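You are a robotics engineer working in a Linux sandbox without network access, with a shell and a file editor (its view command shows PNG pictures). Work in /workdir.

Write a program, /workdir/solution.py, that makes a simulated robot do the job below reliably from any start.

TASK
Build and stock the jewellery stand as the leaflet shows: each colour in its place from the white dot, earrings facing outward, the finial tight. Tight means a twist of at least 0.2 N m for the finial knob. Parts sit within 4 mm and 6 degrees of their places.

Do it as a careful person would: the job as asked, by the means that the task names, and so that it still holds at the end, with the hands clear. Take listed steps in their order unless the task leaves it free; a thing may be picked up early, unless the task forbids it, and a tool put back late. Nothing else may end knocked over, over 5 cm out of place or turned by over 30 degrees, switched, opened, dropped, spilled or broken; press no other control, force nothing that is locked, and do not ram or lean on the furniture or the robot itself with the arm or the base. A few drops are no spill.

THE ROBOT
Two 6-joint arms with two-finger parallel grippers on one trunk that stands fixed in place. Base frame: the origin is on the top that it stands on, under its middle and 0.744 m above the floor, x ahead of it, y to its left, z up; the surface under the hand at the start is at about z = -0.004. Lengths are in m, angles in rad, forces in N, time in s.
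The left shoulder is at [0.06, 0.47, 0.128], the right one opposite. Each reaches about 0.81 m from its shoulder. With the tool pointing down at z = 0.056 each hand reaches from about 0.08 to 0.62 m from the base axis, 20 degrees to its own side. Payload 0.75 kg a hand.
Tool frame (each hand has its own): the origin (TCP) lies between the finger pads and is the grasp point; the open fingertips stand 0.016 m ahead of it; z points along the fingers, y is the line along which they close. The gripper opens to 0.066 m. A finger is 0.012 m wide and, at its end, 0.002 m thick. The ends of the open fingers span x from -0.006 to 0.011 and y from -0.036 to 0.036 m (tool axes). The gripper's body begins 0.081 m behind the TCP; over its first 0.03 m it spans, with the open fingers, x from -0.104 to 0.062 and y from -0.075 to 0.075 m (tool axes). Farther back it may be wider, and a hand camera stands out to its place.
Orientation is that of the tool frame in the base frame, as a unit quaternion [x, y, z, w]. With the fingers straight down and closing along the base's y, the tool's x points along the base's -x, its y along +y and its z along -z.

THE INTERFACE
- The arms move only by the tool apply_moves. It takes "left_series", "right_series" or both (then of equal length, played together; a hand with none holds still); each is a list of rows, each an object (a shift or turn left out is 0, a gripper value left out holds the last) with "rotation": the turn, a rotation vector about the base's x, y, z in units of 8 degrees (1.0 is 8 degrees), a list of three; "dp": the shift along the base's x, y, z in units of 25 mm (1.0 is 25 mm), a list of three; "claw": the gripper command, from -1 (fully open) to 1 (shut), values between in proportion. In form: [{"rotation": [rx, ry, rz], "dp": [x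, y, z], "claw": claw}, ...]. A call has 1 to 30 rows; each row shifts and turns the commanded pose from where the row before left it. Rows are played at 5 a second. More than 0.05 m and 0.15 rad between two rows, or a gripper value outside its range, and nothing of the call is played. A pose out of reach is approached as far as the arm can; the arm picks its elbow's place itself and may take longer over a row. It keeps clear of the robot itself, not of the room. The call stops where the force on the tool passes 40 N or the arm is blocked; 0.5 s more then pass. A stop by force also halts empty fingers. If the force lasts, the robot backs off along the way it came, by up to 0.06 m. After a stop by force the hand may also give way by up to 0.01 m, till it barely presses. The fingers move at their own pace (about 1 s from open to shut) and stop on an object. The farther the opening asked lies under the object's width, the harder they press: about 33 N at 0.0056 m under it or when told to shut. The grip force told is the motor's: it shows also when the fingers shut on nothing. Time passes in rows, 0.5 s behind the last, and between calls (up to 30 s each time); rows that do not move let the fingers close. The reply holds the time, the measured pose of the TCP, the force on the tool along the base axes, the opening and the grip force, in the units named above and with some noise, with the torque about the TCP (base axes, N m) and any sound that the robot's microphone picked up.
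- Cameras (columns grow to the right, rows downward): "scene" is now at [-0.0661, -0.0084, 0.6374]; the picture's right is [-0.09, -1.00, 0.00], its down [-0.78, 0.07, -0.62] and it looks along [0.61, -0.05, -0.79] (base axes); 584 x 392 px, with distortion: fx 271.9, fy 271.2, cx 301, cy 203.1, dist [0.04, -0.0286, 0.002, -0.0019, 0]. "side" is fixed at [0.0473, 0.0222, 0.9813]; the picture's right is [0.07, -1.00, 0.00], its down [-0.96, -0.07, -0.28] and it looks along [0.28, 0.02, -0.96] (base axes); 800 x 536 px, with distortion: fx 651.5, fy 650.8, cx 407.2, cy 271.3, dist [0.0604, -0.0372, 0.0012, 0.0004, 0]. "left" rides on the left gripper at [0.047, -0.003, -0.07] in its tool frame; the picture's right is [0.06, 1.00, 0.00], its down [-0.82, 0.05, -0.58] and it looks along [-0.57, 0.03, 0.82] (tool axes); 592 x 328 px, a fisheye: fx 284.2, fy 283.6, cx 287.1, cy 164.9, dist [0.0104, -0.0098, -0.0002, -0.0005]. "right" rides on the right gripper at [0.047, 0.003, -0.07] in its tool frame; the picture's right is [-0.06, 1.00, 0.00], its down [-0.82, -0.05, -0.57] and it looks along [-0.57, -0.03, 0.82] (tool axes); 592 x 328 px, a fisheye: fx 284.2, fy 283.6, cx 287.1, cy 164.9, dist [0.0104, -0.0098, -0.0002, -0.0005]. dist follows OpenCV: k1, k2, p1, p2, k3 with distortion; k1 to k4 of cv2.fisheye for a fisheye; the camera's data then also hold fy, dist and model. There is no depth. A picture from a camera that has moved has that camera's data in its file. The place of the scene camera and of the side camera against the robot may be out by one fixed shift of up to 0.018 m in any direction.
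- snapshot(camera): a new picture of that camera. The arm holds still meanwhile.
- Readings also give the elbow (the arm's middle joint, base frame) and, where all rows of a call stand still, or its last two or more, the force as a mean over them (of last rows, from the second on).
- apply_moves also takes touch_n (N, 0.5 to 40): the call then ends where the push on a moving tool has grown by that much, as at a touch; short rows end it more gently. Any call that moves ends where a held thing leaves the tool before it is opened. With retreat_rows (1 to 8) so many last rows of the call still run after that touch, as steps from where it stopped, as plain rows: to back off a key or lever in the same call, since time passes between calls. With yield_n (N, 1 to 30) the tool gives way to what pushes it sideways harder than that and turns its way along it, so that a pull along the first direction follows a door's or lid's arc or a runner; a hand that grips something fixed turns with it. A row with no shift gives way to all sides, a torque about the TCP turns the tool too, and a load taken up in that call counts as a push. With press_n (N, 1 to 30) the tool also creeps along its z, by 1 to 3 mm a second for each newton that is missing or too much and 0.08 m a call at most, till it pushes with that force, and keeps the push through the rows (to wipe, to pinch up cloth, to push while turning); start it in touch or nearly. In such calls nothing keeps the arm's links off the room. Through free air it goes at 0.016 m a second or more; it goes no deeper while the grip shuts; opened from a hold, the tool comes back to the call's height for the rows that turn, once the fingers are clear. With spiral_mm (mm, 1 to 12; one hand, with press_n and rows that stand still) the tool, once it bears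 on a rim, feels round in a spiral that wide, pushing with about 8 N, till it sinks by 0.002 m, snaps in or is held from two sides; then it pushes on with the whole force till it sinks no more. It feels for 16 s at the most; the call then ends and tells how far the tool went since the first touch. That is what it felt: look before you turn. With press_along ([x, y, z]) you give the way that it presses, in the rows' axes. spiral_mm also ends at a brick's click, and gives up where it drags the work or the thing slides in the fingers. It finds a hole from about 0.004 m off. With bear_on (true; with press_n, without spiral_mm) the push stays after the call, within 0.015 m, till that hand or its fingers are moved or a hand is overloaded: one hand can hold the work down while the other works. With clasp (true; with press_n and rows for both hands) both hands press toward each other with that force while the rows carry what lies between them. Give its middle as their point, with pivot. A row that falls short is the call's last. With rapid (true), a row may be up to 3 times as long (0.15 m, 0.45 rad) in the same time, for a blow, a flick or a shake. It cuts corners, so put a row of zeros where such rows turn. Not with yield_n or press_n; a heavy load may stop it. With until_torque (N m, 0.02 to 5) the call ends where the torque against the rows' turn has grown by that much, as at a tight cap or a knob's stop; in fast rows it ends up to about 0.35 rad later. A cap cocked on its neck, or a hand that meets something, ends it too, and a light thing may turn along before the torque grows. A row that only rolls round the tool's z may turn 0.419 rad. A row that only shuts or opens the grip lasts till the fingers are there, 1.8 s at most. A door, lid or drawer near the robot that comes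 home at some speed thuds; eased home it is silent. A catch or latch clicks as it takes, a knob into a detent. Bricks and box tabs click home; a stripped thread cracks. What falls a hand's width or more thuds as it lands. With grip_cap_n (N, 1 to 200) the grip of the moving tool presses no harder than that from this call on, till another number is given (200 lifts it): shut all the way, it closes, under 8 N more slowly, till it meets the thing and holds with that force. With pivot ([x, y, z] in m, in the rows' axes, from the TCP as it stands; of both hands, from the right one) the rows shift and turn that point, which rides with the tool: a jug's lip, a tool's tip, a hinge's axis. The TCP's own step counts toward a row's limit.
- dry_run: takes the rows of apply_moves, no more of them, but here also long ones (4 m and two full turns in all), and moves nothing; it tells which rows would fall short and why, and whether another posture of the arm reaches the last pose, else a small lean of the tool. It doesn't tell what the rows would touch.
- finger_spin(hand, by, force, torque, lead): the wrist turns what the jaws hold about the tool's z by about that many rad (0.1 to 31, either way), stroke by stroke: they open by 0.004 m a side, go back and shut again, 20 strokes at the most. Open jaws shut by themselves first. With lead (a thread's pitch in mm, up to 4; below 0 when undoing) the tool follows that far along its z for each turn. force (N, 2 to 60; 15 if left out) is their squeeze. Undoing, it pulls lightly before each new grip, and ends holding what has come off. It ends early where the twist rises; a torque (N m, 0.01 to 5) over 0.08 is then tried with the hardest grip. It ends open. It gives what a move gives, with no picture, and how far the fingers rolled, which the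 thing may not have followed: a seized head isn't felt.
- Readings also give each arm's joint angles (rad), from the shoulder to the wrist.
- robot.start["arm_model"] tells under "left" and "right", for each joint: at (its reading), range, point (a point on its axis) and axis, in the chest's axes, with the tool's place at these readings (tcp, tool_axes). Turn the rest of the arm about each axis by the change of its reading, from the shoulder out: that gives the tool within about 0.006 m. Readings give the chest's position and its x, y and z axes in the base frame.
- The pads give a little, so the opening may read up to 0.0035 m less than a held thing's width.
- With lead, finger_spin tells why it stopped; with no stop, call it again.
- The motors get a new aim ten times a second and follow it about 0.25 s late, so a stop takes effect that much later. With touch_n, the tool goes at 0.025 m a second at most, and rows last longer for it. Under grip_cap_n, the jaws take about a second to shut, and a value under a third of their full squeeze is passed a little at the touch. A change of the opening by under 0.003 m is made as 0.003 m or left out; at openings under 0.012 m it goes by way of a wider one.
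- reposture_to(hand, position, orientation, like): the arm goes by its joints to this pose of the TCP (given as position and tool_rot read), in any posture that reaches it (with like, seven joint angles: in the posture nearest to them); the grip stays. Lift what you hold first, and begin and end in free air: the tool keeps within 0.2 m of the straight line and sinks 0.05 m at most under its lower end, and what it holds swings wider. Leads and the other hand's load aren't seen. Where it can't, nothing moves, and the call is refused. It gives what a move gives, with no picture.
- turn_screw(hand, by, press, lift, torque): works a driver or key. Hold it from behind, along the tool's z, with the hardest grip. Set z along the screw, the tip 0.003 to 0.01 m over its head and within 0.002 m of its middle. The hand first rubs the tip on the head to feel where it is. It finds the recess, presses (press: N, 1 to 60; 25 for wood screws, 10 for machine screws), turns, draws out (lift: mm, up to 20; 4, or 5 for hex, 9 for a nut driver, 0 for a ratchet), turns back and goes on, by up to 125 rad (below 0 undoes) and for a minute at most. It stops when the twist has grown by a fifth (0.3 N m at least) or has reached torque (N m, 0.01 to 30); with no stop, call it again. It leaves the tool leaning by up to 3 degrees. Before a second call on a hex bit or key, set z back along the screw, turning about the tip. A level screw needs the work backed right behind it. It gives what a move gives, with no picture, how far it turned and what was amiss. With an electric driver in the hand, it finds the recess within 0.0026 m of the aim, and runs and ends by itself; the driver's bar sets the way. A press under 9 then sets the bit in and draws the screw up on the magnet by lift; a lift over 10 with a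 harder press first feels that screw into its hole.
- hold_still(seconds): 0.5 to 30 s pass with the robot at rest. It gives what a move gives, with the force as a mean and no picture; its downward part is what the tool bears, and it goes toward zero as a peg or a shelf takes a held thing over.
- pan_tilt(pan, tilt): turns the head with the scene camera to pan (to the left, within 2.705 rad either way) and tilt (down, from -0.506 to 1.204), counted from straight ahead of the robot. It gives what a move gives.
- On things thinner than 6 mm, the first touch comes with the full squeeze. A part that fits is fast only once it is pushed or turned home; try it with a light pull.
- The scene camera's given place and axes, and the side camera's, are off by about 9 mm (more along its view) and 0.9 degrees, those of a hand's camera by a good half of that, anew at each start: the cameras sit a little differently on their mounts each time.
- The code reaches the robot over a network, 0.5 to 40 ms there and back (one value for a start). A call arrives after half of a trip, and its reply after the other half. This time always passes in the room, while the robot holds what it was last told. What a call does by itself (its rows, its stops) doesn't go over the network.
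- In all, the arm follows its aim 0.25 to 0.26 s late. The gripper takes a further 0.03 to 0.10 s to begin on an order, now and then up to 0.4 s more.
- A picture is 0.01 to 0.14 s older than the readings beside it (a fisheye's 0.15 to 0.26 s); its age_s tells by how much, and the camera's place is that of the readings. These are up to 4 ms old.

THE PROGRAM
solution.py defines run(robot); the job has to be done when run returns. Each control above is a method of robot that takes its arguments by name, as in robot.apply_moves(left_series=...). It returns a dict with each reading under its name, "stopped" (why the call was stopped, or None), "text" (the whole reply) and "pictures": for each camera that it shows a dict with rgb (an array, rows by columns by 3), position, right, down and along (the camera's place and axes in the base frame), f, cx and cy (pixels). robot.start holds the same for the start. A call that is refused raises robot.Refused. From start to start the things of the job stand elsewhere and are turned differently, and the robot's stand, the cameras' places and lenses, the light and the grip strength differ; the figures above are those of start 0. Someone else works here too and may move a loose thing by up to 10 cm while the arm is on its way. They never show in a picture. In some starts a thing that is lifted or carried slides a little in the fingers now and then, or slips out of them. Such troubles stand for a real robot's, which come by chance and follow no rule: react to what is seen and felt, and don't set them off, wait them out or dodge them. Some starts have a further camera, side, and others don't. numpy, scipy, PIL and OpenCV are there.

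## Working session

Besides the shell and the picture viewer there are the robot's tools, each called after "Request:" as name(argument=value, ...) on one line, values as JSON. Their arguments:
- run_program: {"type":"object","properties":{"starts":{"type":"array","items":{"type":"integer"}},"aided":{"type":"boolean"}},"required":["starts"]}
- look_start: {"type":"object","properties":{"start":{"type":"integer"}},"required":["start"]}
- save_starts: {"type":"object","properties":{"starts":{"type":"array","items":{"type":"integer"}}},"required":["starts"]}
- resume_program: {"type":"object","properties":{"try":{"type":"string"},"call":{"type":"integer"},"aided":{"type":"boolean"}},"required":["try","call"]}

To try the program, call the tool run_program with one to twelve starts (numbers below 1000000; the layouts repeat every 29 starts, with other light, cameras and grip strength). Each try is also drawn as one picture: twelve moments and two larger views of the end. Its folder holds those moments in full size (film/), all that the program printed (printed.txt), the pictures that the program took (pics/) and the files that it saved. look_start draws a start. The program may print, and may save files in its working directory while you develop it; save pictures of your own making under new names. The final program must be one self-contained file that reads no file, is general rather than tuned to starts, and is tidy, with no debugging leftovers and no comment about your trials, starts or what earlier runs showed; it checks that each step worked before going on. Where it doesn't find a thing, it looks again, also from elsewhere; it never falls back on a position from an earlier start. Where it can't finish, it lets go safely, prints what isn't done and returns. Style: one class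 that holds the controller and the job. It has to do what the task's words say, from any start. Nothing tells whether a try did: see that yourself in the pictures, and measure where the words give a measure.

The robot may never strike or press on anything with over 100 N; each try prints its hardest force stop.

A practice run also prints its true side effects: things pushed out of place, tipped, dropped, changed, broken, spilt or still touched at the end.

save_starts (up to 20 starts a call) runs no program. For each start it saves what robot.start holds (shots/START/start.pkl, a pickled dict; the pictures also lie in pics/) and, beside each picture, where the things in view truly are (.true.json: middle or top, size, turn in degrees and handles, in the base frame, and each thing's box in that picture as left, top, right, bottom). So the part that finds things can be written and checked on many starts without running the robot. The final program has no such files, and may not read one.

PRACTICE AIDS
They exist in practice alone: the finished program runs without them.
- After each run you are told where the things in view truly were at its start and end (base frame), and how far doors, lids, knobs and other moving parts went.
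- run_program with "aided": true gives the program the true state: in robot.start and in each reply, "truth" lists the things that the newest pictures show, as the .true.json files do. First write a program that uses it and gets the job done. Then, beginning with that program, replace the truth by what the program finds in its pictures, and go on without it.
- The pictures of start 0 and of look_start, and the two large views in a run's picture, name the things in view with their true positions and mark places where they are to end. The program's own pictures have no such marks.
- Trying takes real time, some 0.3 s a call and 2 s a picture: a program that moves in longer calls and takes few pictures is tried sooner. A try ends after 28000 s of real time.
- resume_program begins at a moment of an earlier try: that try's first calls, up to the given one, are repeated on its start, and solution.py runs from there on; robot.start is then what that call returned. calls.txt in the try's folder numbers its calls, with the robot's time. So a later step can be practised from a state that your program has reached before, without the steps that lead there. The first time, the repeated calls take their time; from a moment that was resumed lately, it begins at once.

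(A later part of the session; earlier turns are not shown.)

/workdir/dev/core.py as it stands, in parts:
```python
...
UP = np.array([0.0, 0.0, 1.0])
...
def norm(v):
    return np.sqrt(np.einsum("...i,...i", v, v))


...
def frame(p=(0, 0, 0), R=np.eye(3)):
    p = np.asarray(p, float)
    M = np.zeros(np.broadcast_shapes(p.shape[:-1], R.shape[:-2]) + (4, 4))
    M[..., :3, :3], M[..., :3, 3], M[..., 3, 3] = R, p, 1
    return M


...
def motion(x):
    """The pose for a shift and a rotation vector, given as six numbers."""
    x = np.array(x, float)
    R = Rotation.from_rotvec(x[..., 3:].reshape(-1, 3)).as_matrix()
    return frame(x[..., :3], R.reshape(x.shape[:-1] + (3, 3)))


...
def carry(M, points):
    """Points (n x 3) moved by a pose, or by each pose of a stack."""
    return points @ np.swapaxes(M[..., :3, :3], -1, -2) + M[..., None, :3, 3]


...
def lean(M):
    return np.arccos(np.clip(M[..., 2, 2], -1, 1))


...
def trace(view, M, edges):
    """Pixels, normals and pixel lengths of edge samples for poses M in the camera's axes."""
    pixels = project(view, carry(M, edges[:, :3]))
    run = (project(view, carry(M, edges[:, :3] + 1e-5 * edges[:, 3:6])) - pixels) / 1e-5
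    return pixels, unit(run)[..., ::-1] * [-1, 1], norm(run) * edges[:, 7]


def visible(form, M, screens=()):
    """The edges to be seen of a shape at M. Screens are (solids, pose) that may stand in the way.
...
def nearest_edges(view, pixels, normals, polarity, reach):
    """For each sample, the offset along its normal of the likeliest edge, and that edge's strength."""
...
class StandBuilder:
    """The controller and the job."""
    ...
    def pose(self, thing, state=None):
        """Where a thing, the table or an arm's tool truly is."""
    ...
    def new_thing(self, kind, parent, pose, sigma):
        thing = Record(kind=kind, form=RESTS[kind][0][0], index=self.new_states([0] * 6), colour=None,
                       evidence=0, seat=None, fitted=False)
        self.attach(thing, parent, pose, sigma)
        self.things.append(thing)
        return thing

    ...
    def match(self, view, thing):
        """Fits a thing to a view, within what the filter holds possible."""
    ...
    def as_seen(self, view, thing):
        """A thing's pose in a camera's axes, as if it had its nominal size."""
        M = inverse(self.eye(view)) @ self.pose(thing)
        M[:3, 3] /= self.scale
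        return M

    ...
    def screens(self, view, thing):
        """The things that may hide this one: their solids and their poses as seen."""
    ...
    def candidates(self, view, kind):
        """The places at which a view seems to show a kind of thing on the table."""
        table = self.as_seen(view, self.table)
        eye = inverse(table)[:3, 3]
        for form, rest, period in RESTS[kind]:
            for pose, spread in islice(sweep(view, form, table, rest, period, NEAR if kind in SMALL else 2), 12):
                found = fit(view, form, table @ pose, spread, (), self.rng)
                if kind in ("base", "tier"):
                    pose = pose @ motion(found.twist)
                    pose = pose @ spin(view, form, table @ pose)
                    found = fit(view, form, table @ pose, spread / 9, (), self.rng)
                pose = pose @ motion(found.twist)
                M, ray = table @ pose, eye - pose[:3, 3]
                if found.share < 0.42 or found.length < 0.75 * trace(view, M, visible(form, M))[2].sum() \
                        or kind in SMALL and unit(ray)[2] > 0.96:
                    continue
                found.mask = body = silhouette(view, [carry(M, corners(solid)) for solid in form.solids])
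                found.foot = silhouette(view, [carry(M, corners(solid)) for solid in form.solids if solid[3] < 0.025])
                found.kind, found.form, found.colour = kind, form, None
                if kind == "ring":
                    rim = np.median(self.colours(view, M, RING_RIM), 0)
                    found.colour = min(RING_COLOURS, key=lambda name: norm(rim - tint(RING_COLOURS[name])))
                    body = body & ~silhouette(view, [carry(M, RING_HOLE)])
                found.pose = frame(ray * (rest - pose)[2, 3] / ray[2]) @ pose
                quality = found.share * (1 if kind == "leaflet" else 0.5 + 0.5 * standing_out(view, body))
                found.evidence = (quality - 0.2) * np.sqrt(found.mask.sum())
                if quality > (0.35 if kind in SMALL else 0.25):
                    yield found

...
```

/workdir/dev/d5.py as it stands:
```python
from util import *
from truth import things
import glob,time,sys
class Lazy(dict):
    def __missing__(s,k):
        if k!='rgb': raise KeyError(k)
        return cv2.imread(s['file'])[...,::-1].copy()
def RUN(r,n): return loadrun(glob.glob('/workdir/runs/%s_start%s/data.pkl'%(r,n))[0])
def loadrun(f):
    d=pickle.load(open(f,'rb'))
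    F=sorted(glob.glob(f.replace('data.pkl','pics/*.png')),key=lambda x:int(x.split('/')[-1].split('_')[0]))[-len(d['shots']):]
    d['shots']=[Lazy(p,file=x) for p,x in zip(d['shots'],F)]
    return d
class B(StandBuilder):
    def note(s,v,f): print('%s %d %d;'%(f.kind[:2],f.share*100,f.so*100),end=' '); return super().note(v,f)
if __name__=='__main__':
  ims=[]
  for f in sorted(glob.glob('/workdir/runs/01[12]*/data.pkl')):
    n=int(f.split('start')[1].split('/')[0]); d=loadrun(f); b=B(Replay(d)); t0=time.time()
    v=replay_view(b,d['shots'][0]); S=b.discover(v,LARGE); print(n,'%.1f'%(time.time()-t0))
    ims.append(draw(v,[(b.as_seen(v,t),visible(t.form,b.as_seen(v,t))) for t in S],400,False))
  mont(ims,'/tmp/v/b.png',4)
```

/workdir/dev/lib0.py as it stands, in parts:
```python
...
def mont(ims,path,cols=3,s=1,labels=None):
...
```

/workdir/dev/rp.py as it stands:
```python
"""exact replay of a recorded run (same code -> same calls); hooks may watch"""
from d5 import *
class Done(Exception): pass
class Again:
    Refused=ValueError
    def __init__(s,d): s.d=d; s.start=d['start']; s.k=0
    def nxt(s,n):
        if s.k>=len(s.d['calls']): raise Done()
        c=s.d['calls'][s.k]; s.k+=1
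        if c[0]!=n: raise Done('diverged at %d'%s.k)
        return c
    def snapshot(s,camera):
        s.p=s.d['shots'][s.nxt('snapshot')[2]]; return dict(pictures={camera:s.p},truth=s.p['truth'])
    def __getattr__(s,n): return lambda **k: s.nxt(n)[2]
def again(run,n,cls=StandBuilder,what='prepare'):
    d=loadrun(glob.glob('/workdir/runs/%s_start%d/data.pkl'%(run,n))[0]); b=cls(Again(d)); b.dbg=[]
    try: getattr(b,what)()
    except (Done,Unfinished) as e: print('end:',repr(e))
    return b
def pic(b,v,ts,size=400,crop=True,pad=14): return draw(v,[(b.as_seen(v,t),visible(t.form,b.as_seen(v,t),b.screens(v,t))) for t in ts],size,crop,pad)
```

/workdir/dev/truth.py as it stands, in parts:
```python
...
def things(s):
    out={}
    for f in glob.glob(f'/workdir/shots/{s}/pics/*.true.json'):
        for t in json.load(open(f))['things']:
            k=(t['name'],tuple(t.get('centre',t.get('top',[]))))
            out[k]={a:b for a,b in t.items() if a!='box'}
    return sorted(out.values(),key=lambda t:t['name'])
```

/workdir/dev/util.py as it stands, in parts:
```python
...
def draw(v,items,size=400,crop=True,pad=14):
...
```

View /tmp/v/b.png

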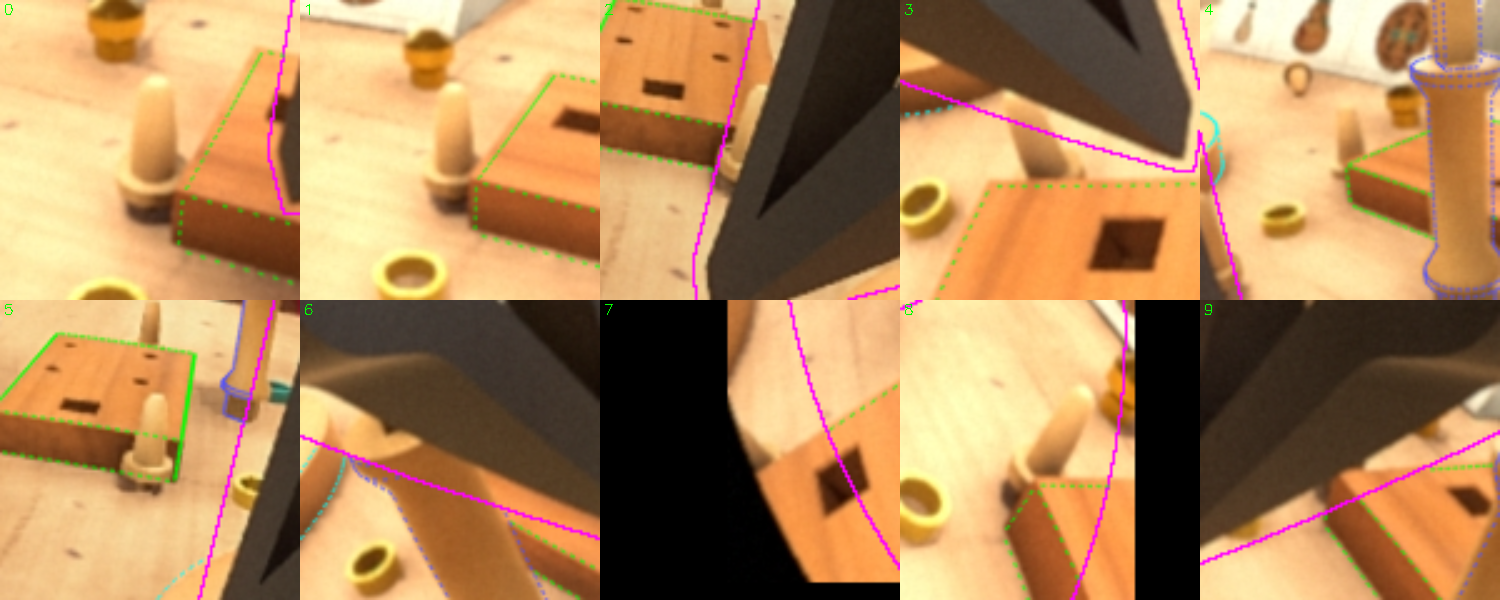

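View /tmp/v/a.png

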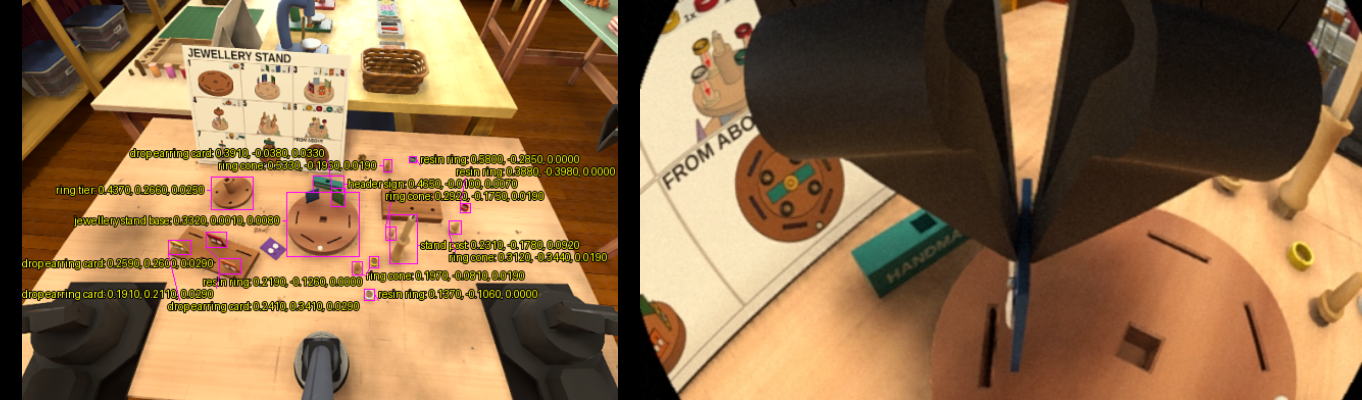

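```bash
cd /workdir/dev
sed 's/if quality > (0.35 if kind in SMALL else 0.25)/if quality > 0.1/; s/found.share < 0.42/found.share < 0.3/' core.py > /tmp/core_loose.py; python - <<'E'
from rp import *
import importlib.util
sp=importlib.util.spec_from_file_location('L','/tmp/core_loose.py'); L=importlib.util.module_from_spec(sp); sp.loader.exec_module(L)
class W(StandBuilder):
    n=0
    def discover(s,v,kinds):
        if v.fisheye:
            s.n+=1
            if s.n>8: raise Done()
            r=s.rng; s.rng=np.random.default_rng(1); o=[]
            for f in L.StandBuilder.candidates(s,v,'cone'):
                m=carry(f.pose,[UP*.025])[0]*s.scale; tr=[t for t in s.robot.p['truth'] if 'cone' in t['name'] and norm((m-t['centre'])[:2])<.025]
                q=f.evidence/np.sqrt(f.mask.sum())+.2; o.append((f.share,'%s%s%.2f/%.2f'%('*' if tr and abs(tr[0]['centre'][0]-.396)<.002 else '+' if tr else '-','L' if lean(f.pose)>1 else '',f.share,2*q/f.share-1)))
            print(*[x for _,x in sorted(o)[::-1][:9]]); s.rng=r
        return super().discover(v,kinds)
again('022',30,W)
E
cd ../runs; grep -B22 "TROUBLE red" 022_start37/log.txt | cut -c1-110 | sed 's/^[0-9]* t[0-9]* *//' | head -46
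```

```text
+0.76/0.67 +0.74/0.69 +0.56/0.89 +0.55/0.85 +0.55/0.47 +L0.46/0.52 *0.46/0.28 *0.44/0.24 -0.44/0.42
+0.78/0.65 +0.73/0.63 +0.72/0.17 +0.63/0.15 +0.58/0.89 +0.57/0.88 +0.51/0.84 +0.49/0.51 +L0.43/0.52
-L0.50/0.01 -L0.47/0.00 -L0.45/0.09 -0.45/0.13 -0.45/0.05 -0.45/0.16 -L0.44/0.62 -L0.43/0.59 -L0.39/0.04
-L0.35/0.00 -0.32/0.00 -L0.30/0.17
-L0.35/0.00 -L0.34/0.47 -L0.34/0.10 -L0.34/0.05 -0.32/0.44 -L0.31/0.00 -L0.31/0.45
+L0.65/0.37 +L0.54/0.32 +L0.49/0.46 -0.48/0.25 +L0.46/0.48 +L0.45/0.19 -0.42/0.25 -0.41/0.28 -0.41/0.05
+0.77/0.51 +0.73/0.49 +0.51/0.37 +0.49/0.88 +0.48/0.90 +0.48/0.75 +0.44/0.86 -L0.41/0.60 +L0.41/0.65
-L0.38/0.07 -L0.35/0.26 -L0.33/0.29 -L0.31/0.16 -0.31/0.06 -0.30/0.03
end: Done()
see card 0.77/0.78 len264 sur0.8  [-0.1 -0.2  0.   0.1  0.   0.2] #76
settle  [-1.8  0.1 -0.4] F [0. 0. 3.] o15.9 
settle  [-0.6  0.6 -0. ] F [-3.  0. -1.] o15.9 
settle  [-0.1  0.2  0.1] F [ 2. -1. -1.] o15.9 
see card 0.79/0.79 len283 sur0.6  [ 0.2 -0.   0.   0.   0.  -0.1] #77
settle  [0.4 0.2 0.2] F [0. 0. 3.] o15.9 
see card 0.74 len326 sur0.9  [-0.  -0.   0.1  0.1  0.  -0. ] #78
fingers 2.7 27.6
above  [-0.  -0.7  1.7] F [ 1.  0. -4.] o2.7 
INSERT 0.015
see card 0.78/0.78 len198 sur1.0  [-0.  -0.1  0.2 -0.4  0.  -0.4] #79
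see base 0.77/0.77 len558 sur0.9  [ 0.2  0.2 -0.1  0.   0.   0. ] #79
feel  [-0.1 -1.4  2.5] F [ 1. -5.  0.] o2.7 rel [ 0.3 -1.8 27.5] tilt 0.4
see base 0.76/0.77 len482 sur0.6  [ 0.  -0.1  0.   0.  -0.  -0. ] #80
settle  [-0.2 -0.4 -0.5] F [-0. -1.  3.] o2.7 rel [-0.4 -0.1 18.5] tilt 0.3
sink  [ 0.4  0.3 -1.3] F [ 0. -1.  2.] o2.7 rel [-0.1  0.2 13.2] tilt 0.4
sink  [ 0.5 -0.3 -0.3] F [ 0. -0.  2.] o2.7 rel [ 0.1 -0.4  8.9] tilt 0.3
sink  [0.6 0.5 1.2] F [-0.  1.  7.] o2.7 rel [ 0.8 -0.2  1.1] tilt 0.2
sink  [ 1.6 -1.5  3.8] F [ 1. -1. 12.] o2.7 rel [ 2.8 -2.3  0.9] tilt 0.6
sink  [ 2.7 -2.9  5.4] F [ 2. -2. 15.] o2.7 rel [ 4.3 -4.3  0.4] tilt 1.2
see card 0.50/0.47 len148 sur1.5  [ 0.  -0.   0.1  0.1  0.1 -0.1] #81
above  [ 0.9 -0.9  1.7] F [-0. -0. -3.] o2.7 rel [ 5.2 -5.2 37. ] tilt 1.3
TROUBLE red card it does not go home
STATE red card
see base 0.63/0.64 len771 sur1.1  [ 0.7  0.8 -1.1  0.  -0.2 -0.1] #82
INSERT 0.015
see card 0.70/0.81 len187 sur2.5 MOVED [-0.9  0.4 -0.   0.6  0.2 -0.5] #83
see base 0.74/0.74 len548 sur0.3  [ 0.  -0.2 -0.  -0.   0.  -0. ] #83
feel  [-1.8 -0.3  1.3] F [ 1. -5.  0.] o2.7 rel [-1.4 -0.5 26.3] tilt 0.3
see base 0.67/0.67 len460 sur1.2  [ 0.   0.1  0.2  0.  -0.   0. ] #84
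settle  [-0.2  2.2 -0.7] F [-0. -0.  2.] o2.7 rel [-0.2  2.5 18.3] tilt 0.3
settle  [ 0.5 -1.1  0.4] F [-1.  4. -1.] o2.7 rel [ 0.5 -1.2 19.5] tilt 0.2
settle  [0.5 0.2 0.6] F [ 1. -4. -1.] o2.7 rel [ 0.6  0.3 19.6] tilt 0.0
sink  [-0.   0.7 -0.5] F [-0. -1.  2.] o2.7 rel [ 0.6  1.2 15.1] tilt 0.2
sink  [0.2 0.  0.2] F [-0. -1.  3.] o2.7 rel [ 0.8  0.4 11.3] tilt 0.1
sink  [ 0.3 -0.1 -0.3] F [-0. -1.  3.] o2.7 rel [0.9 0.3 7. ] tilt 0.1
sink  [-0.3 -0.2 -0.9] F [-0. -1.  2.] o2.7 rel [0.6 0.3 2.1] tilt 0.2
sink  [ 1.9 -2.   2.7] F [ 1. -2. 13.] o2.7 rel [ 3.2 -2.4  0.8] tilt 0.6
sink  [ 2.2 -2.5  4. ] F [ 1. -1. 12.] o2.7 rel [ 3.7 -3.1  0.8] tilt 0.8
sink  [ 3.2 -3.9  5.5] F [ 2. -1. 15.] o2.7 rel [ 4.8 -5.   0.4] tilt 1.2
see card 0.51/0.57 len161 sur1.0  [-0.   0.   0.1 -0.  -0.1  0.2] #85
above  [ 0.5 -1.8  0.4] F [ 0.  0. -4.] o2.7 rel [ 5.3 -6.9 35.5] tilt 1.2
TROUBLE red card it does not go home
```

```bash
cd /workdir/dev; python - <<'E'
from rp import *
ims=[]
class W(StandBuilder):
    n=0
    def discover(s,v,kinds):
        if v.fisheye:
            s.n+=1
            if s.n>2: raise Done()
            r=s.rng; s.rng=np.random.default_rng(1); v.rgb=s.robot.p['rgb']
            for P in ([.407,-.11],[.29,-.152]):
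                t=s.new_thing('cone',s.table,s.pose(s.table)@frame(P+[0]),[4,4,.1,.1,.1,0]); f=s.match(v,t); M=s.as_seen(v,t)@motion(f.twist); E=visible(t.form,M,s.screens(v,t)); s.things.pop(); print(f.share,f.twist*1e3)
                px,nn,l=trace(v,M,E); o,st=nearest_edges(v,px,nn,E[:,6],1.5); g=st*np.exp(-o*o)>.5
                ims.append(draw(v,[(M,E[g]),(M,E[:0]),(M,E[~g])],370))
            s.rng=r
        return super().discover(v,kinds)
again('022',30,W); mont(ims,'/tmp/v/b.png',4)
E
cd ../runs; sed -n '/STATE yellow/,/STATE orange/p' 022_start49/log.txt | cut -c1-110 | sed 's/^[0-9]* t[0-9]* *//' | sed -n '/fingers/,$p' | grep -v "see base\|settle"
```

```text
0.582737492611634 [-0.05  0.63  0.1   0.01 -0.11  0.25]
0.6718161747525166 [ 2.01  0.4   0.16  0.35 -0.71  0.3 ]
0.478196187742005 [-4.82 -1.6  -0.44 -1.1   0.64  0.59]
0.7049701695703717 [ 2.68  0.87  0.34 -0.08  0.32 -0.18]
end: Done()
fingers 2.5 32.7
above  [-0.5  0.   0.5] F [ 1. -0. -4.] o2.5 
INSERT 0.015
see card 0.87/0.87 len196 sur2.7  [ 2.4  2.9  0.4  2.6 -1.9 -0.6] #61
feel  [ 0.8 -0.3  3. ] F [ 0. -2.  2.] o2.5 rel [ 1.1 -0.5 27.2] tilt 0.3
sink  [ 0.1 -0.3  1. ] F [ 0. -1.  3.] o2.5 rel [ 0.8 -0.3 15.3] tilt 0.1
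sink  [ 0.2 -0.2  0.2] F [ 3. -5.  7.] o2.5 rel [ 1.  -0.5 11.5] tilt 0.2
sink  [ 0.7 -1.5  4. ] F [ 1. -0.  8.] o2.5 rel [ 1.6 -2.3 11.6] tilt 0.6
sink  [ 0.5 -0.7  3.3] F [ 2. -2.  8.] o2.5 rel [ 1.3 -1.3 10.4] tilt 0.4
sink  [ 0.5 -0.7  3.9] F [ 2. -1.  8.] o2.5 rel [ 1.3 -1.3 10.3] tilt 0.4
sink  [ 0.1 -1.   6.7] F [ 1. -1.  9.] o2.5 rel [ 1.6 -2.8  8. ] tilt 0.9
sink  [0. 0. 4.] F [0. 1. 8.] o2.5 rel [ 1.6 -2.8  8. ] tilt 0.9
sink  [ 0.2 -0.8  4.4] F [ 1. -1.  9.] o2.5 rel [ 1.9 -4.   6.4] tilt 1.2
sink  [ 0.1 -1.1  3.5] F [ 1. -1.  9.] o2.5 rel [ 2.  -4.3  5.9] tilt 1.3
sink  [ 0.1 -1.6  5.6] F [ 0. -1. 10.] o2.5 rel [ 2.  -5.   5.5] tilt 1.4
sink  [ 0.1 -1.6  7.3] F [ 0. -1.  9.] o2.5 rel [ 2.1 -5.1  4.8] tilt 1.5
see card 0.72/0.76 len133 sur1.4  [-0.1 -0.  -0.1  0.1 -0.1  0.1] #63
above  [-0.6  1.4 -6.1] F [ 0.  0. -3.] o2.5 rel [ 1.2 -2.7 29.2] tilt 0.6
TROUBLE yellow card it does not go home
STATE yellow card
INSERT 0.015
see card 0.65/0.76 len196 sur0.5 MOVED [ 2.5 -0.1  1.8 -0.1 -2.3  0.2] #65
feel  [0.1 0.3 0.5] F [-5.  7. -1.] o2.5 rel [ 0.2  0.6 24.7] tilt 0.2
sink  [-0.3 -0.1  1.7] F [ 1. -1.  6.] o2.5 rel [-0.2 -0.  17. ] tilt 0.1
sink  [-0.4 -0.5  2.7] F [ 2. -3.  8.] o2.5 rel [-0.2 -0.5 15.7] tilt 0.3
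sink  [-0.2 -0.7  4. ] F [ 1. -1.  8.] o2.5 rel [-0.1 -0.8 15.7] tilt 0.3
sink  [-0.2 -0.9  4.5] F [ 1. -2.  8.] o2.5 rel [-0.1 -1.1 15.8] tilt 0.4
feel  [ 1.2 -1.4  1.3] F [ 1. -1. -1.] o2.5 rel [ 1.2 -2.6 23.1] tilt 0.5
sink  [-0.3 -1.4  3.9] F [ 2. -2.  7.] o2.5 rel [ 0.3 -1.6 17.4] tilt 0.4
sink  [-0.2 -1.   3.8] F [ 1. -2.  8.] o2.5 rel [ 0.3 -1.2 16.8] tilt 0.3
feel  [ 0.6  1.  -2.1] F [-0.  1. -3.] o2.5 rel [ 0.9  0.3 20.6] tilt 0.2
sink  [-0.8  0.5  0.9] F [-1.  3.  2.] o2.5 rel [-1.1  1.8 15.1] tilt 0.4
sink  [-0.6 -1.   3.8] F [ 2. -2.  7.] o2.5 rel [-0.9 -0.2 15. ] tilt 0.2
sink  [-0.4 -1.2  4.3] F [ 2. -3.  9.] o2.5 rel [-0.8 -0.6 14.8] tilt 0.4
feel  [ 0.1  0.2 -0.4] F [-1.  1. -2.] o2.5 rel [-0.8 -0.2 20.4] tilt 0.5
sink  [ 0.2 -1.   3.7] F [ 2. -3.  8.] o2.5 rel [ 0.7 -1.7 17.3] tilt 0.3
sink  [ 0.2 -0.6  2.5] F [ 3. -3.  8.] o2.5 rel [ 0.7 -1.2 15.3] tilt 0.3
sink  [ 0.3 -1.4  3.7] F [ 1. -2.  9.] o2.5 rel [ 1.  -2.3 15. ] tilt 0.5
sink  [ 0.3 -1.4  4.3] F [ 2. -2.  9.] o2.5 rel [ 0.9 -2.2 14.8] tilt 0.5
feel  [-0.3  0.8 -1.9] F [ 0.  1. -2.] o2.5 rel [ 0.5 -1.  18.9] tilt 0.1
sink  [ 0.1 -0.3  2.3] F [ 1. -0.  5.] o2.5 rel [ 0.5 -0.4 17.8] tilt 0.3
sink  [ 0.1 -1.3  4. ] F [ 2. -2.  7.] o2.5 rel [ 0.5 -1.6 17.9] tilt 0.5
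sink  [ 0.1 -1.3  4.5] F [ 2. -2.  7.] o2.5 rel [ 0.5 -1.7 17.9] tilt 0.5
feel  [-0.2 -0.4 -0.5] F [ 0. -0. -2.] o2.5 rel [ 0.2 -1.9 23.4] tilt 0.4
feel  [-0.5 -0.5 -5.2] F [ 4. -8. -0.] o2.5 rel [-1.8 11.2 29.8] tilt 0.7
see card 0.65/0.70 len197 sur1.9  [-5.8 -0.2  1.2 -0.   5.5  0.2] #67
feel  [-0. -0. -0.] F [ 2. -3.  1.] o2.5 rel [-0.  -0.1 24.2] tilt 0.0
sink  [-0.1  0.3  2.2] F [ 1. -1.  2.] o2.5 rel [-1.4 -0.3 18.7] tilt 0.2
sink  [-0.4 -0.6  3.6] F [ 1. -2.  5.] o2.5 rel [-1.8 -1.3 18.4] tilt 0.4
sink  [-0.4 -0.7  4.4] F [ 1. -2.  7.] o2.5 rel [-1.8 -1.4 18.3] tilt 0.4
feel  [ 0.4  0.6 -3.1] F [-0.  0. -3.] o2.5 rel [-1.5 -0.5 21.2] tilt 0.2
sink  [-0.2 -0.6  2.5] F [ 2. -3.  9.] o2.5 rel [ 0.4 -2.1 16.8] tilt 0.4
sink  [-0.2 -1.   3.9] F [ 1. -2.  8.] o2.5 rel [ 0.5 -2.6 16.7] tilt 0.5
sink  [-0.4 -0.4  3.4] F [ 2. -2.  9.] o2.5 rel [ 0.3 -1.9 15.6] tilt 0.4
sink  [-0.5 -0.2  3.9] F [-2.  5.  6.] o2.5 rel [ 0.2 -1.6 15.5] tilt 0.4
sink  [-0.3 -0.1  2.5] F [ 1. -2.  9.] o2.5 rel [ 0.5 -1.6 13.5] tilt 0.5
sink  [-0.3 -0.1  3.9] F [-2.  4.  6.] o2.5 rel [ 0.5 -1.6 13.4] tilt 0.5
sink  [-0.3 -0.1  4.6] F [-2.  4.  6.] o2.5 rel [ 0.5 -1.6 13.5] tilt 0.5
feel  [ 0.1  0.7 -0.8] F [ 2. -3.  1.] o2.5 rel [ 0.6 -0.9 18.7] tilt 0.5
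sink  [ 0.2 -0.8  1.2] F [ 1. -1.  8.] o2.5 rel [-0.1  0.3 16. ] tilt 0.3
sink  [-0.9 -1.8  4. ] F [ 0. -3.  8.] o2.5 rel [-1.4 -1.  16. ] tilt 0.6
sink  [-1.3 -1.4  3.1] F [ 0. -3.  9.] o2.5 rel [-1.8 -0.6 14.6] tilt 0.6
sink  [-1.3 -1.2  3.9] F [-1. -1.  8.] o2.5 rel [-1.8 -0.3 14.5] tilt 0.5
sink  [-1.4 -2.1  4.1] F [-1. -3.  9.] o2.5 rel [-1.8 -1.4 14.1] tilt 0.7
feel  [-0.6  0.8 -4.3] F [-0.  0. -2.] o2.5 rel [-2.4 -0.3 15.8] tilt 0.5
sink  [-0.3 -0.2  1.1] F [ 2. -2.  8.] o2.5 rel [-1.  -1.3 16.3] tilt 0.2
sink  [-0.3 -0.6  4. ] F [-0. -0.  8.] o2.5 rel [-1.  -1.9 16.3] tilt 0.3
sink  [-0.2 -1.2  4.2] F [ 1. -1.  9.] o2.5 rel [-0.9 -2.7 16. ] tilt 0.5
feel  [ 1.3 -0.8 -1.1] F [-1.  2. -2.] o2.5 rel [ 0.6 -3.5 20.9] tilt 0.6
sink  [-0.1  0.1 -0.2] F [ 1. -2.  9.] o2.5 rel [ 1.1  0.4 14.1] tilt 0.2
sink  [ 0.1 -0.5  2.4] F [ 0. -1.  9.] o2.5 rel [ 1.5 -0.5 12.5] tilt 0.5
sink  [ 0.1 -0.2  5.9] F [-4.  7.  6.] o2.5 rel [ 1.2 -0.  14.5] tilt 0.3
sink  [ 0.2 -0.2  3.1] F [-1.  1.  8.] o2.5 rel [ 1.3 -0.2 13.1] tilt 0.4
sink  [ 0.4 -1.2  4.2] F [-2.  5.  7.] o2.5 rel [ 1.7 -1.4 13.3] tilt 0.7
sink  [ 0.3 -0.8  4.4] F [-1.  1.  8.] o2.5 rel [ 1.7 -0.8 13.1] tilt 0.6
feel  [-0.7  0.8 -0.7] F [0. 0. 1.] o2.5 rel [ 0.9 -0.1 18.4] tilt 0.5
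feel  [-1.6  1.7 -7.1] F [ 3. -7. -1.] o2.5 rel [-2.8 13.6 27.9] tilt 1.0
see card 0.63/0.85 len192 sur1.5 MOVED [ 6.2 -0.3 -4.6 -0.1 -4.1 -0.2] #69
feel  [ 0.5 -0.   1.2] F [-5.  7. -1.] o2.5 rel [ 0.7 -0.4 25.4] tilt 0.3
sink  [-0.1 -0.4  0.2] F [-0.  0.  2.] o2.5 rel [-1.2  0.6 15.6] tilt 0.1
sink  [ 0.3 -1.   2.3] F [ 1. -2.  6.] o2.5 rel [-0.8 -0.3 13.9] tilt 0.4
sink  [ 0.2 -1.5  3.4] F [ 3. -3.  9.] o2.5 rel [-0.7 -0.9 13.3] tilt 0.4
sink  [ 0.3 -1.5  4.6] F [ 1. -1.  8.] o2.5 rel [-0.6 -0.9 13.4] tilt 0.4
feel  [ 0.8 -0.4 -1.1] F [-1.  1. -3.] o2.5 rel [ 0.1 -1.3 18.3] tilt 0.4
sink  [-0.  -0.2  2.2] F [ 0. -1.  3.] o2.5 rel [ 1.3 -1.5 15.3] tilt 0.1
sink  [-0.3  0.2  1.6] F [ 3. -3.  8.] o2.5 rel [ 1.  -1.2 12.9] tilt 0.1
sink  [-0.2  0.4  2.7] F [ 2. -2.  8.] o2.5 rel [ 1.1 -1.  11.6] tilt 0.0
sink  [-0.2  0.4  4. ] F [-0.  1.  7.] o2.5 rel [ 1.1 -1.  11.6] tilt 0.0
sink  [-0.5  0.9  2.2] F [ 2. -2.  8.] o2.5 rel [ 0.8 -0.4  9.3] tilt 0.1
sink  [-0.1 -0.5  4.7] F [ 2. -1. 10.] o2.5 rel [ 0.9 -1.4  5. ] tilt 0.3
sink  [-0.  -0.6  2.9] F [ 2. -2. 10.] o2.5 rel [ 0.9 -2.2  4. ] tilt 0.5
sink  [-0.1  1.   1.2] F [ 3. -3. 10.] o2.5 rel [ 0.7 -0.4  1.2] tilt 0.3
sink  [-0.1  0.4  4. ] F [ 1. -1.  9.] o2.5 rel [ 0.8 -1.2  1.2] tilt 0.5
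sink  [-0.2 -0.3  4.9] F [ 2. -2. 10.] o2.5 rel [ 0.9 -2.2  0.1] tilt 0.8
see card 0.54/0.63 len118 sur2.0 MOVED [-1.4  0.1  0.4 -0.   0.6  0.4] #71
let_go  [0.2 0.3 0.9] F [ 2. -2.  7.] o2.5 rel [-0.2 -1.9  1.3] tilt 0.9
fingers 15.5 0.0
above  [-1.1  2.  -6.4] F [-0. -0. -3.] o15.5 
see card 0.71 len249 sur1.9  [-0.8  0.2  0.  -0.8 -0.8  0.6] #72
STATE orange card
```

View /tmp/v/b.png

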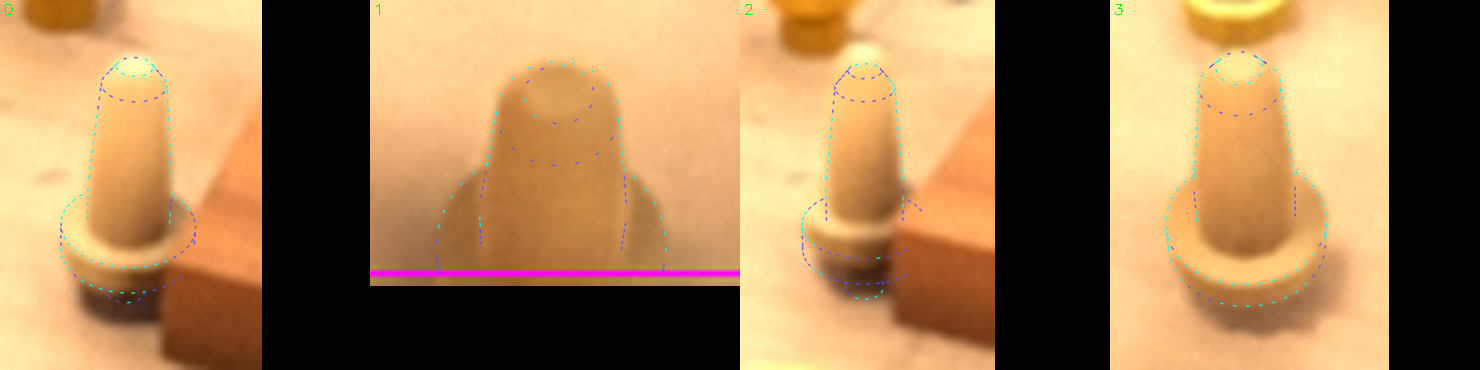

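```bash
cd /workdir; ls dev dev/src; wc -l dev/src/*.py
```

```text
dev:
__pycache__
ba.py
build.sh
c1.py
c2.py
c3.py
collect.py
core.py
d1.py
d2.py
d3.py
d4.py
d5.py
d6.py
dbg.py
e1.py
e2.py
e3.py
e4.py
ed.py
f1.py
f2.py
f3.py
f4.py
f5.py
g1.py
g2.py
g3.py
g4.py
g5.py
g6.py
g7.py
geo.py
j1.py
k0.py
l1.py
l2.py
lib0.py
mont.py
p1.py
p2.py
p3.py
p4.py
raw.py
rec.py
rp.py
sh.py
sm.py
sol_dev.py
src
src_ctx3
truth.py
up.py
util.py
vis0.py

dev/src:
1_geom.py
2_shapes.py
3_vision.py
3z_job.py
4_est.py
5_move.py
6_find.py
7_hands.py
8_work.py
  137 dev/src/1_geom.py
  142 dev/src/2_shapes.py
  227 dev/src/3_vision.py
   38 dev/src/3z_job.py
  190 dev/src/4_est.py
  160 dev/src/5_move.py
  230 dev/src/6_find.py
  270 dev/src/7_hands.py
   52 dev/src/8_work.py
 1446 total
```

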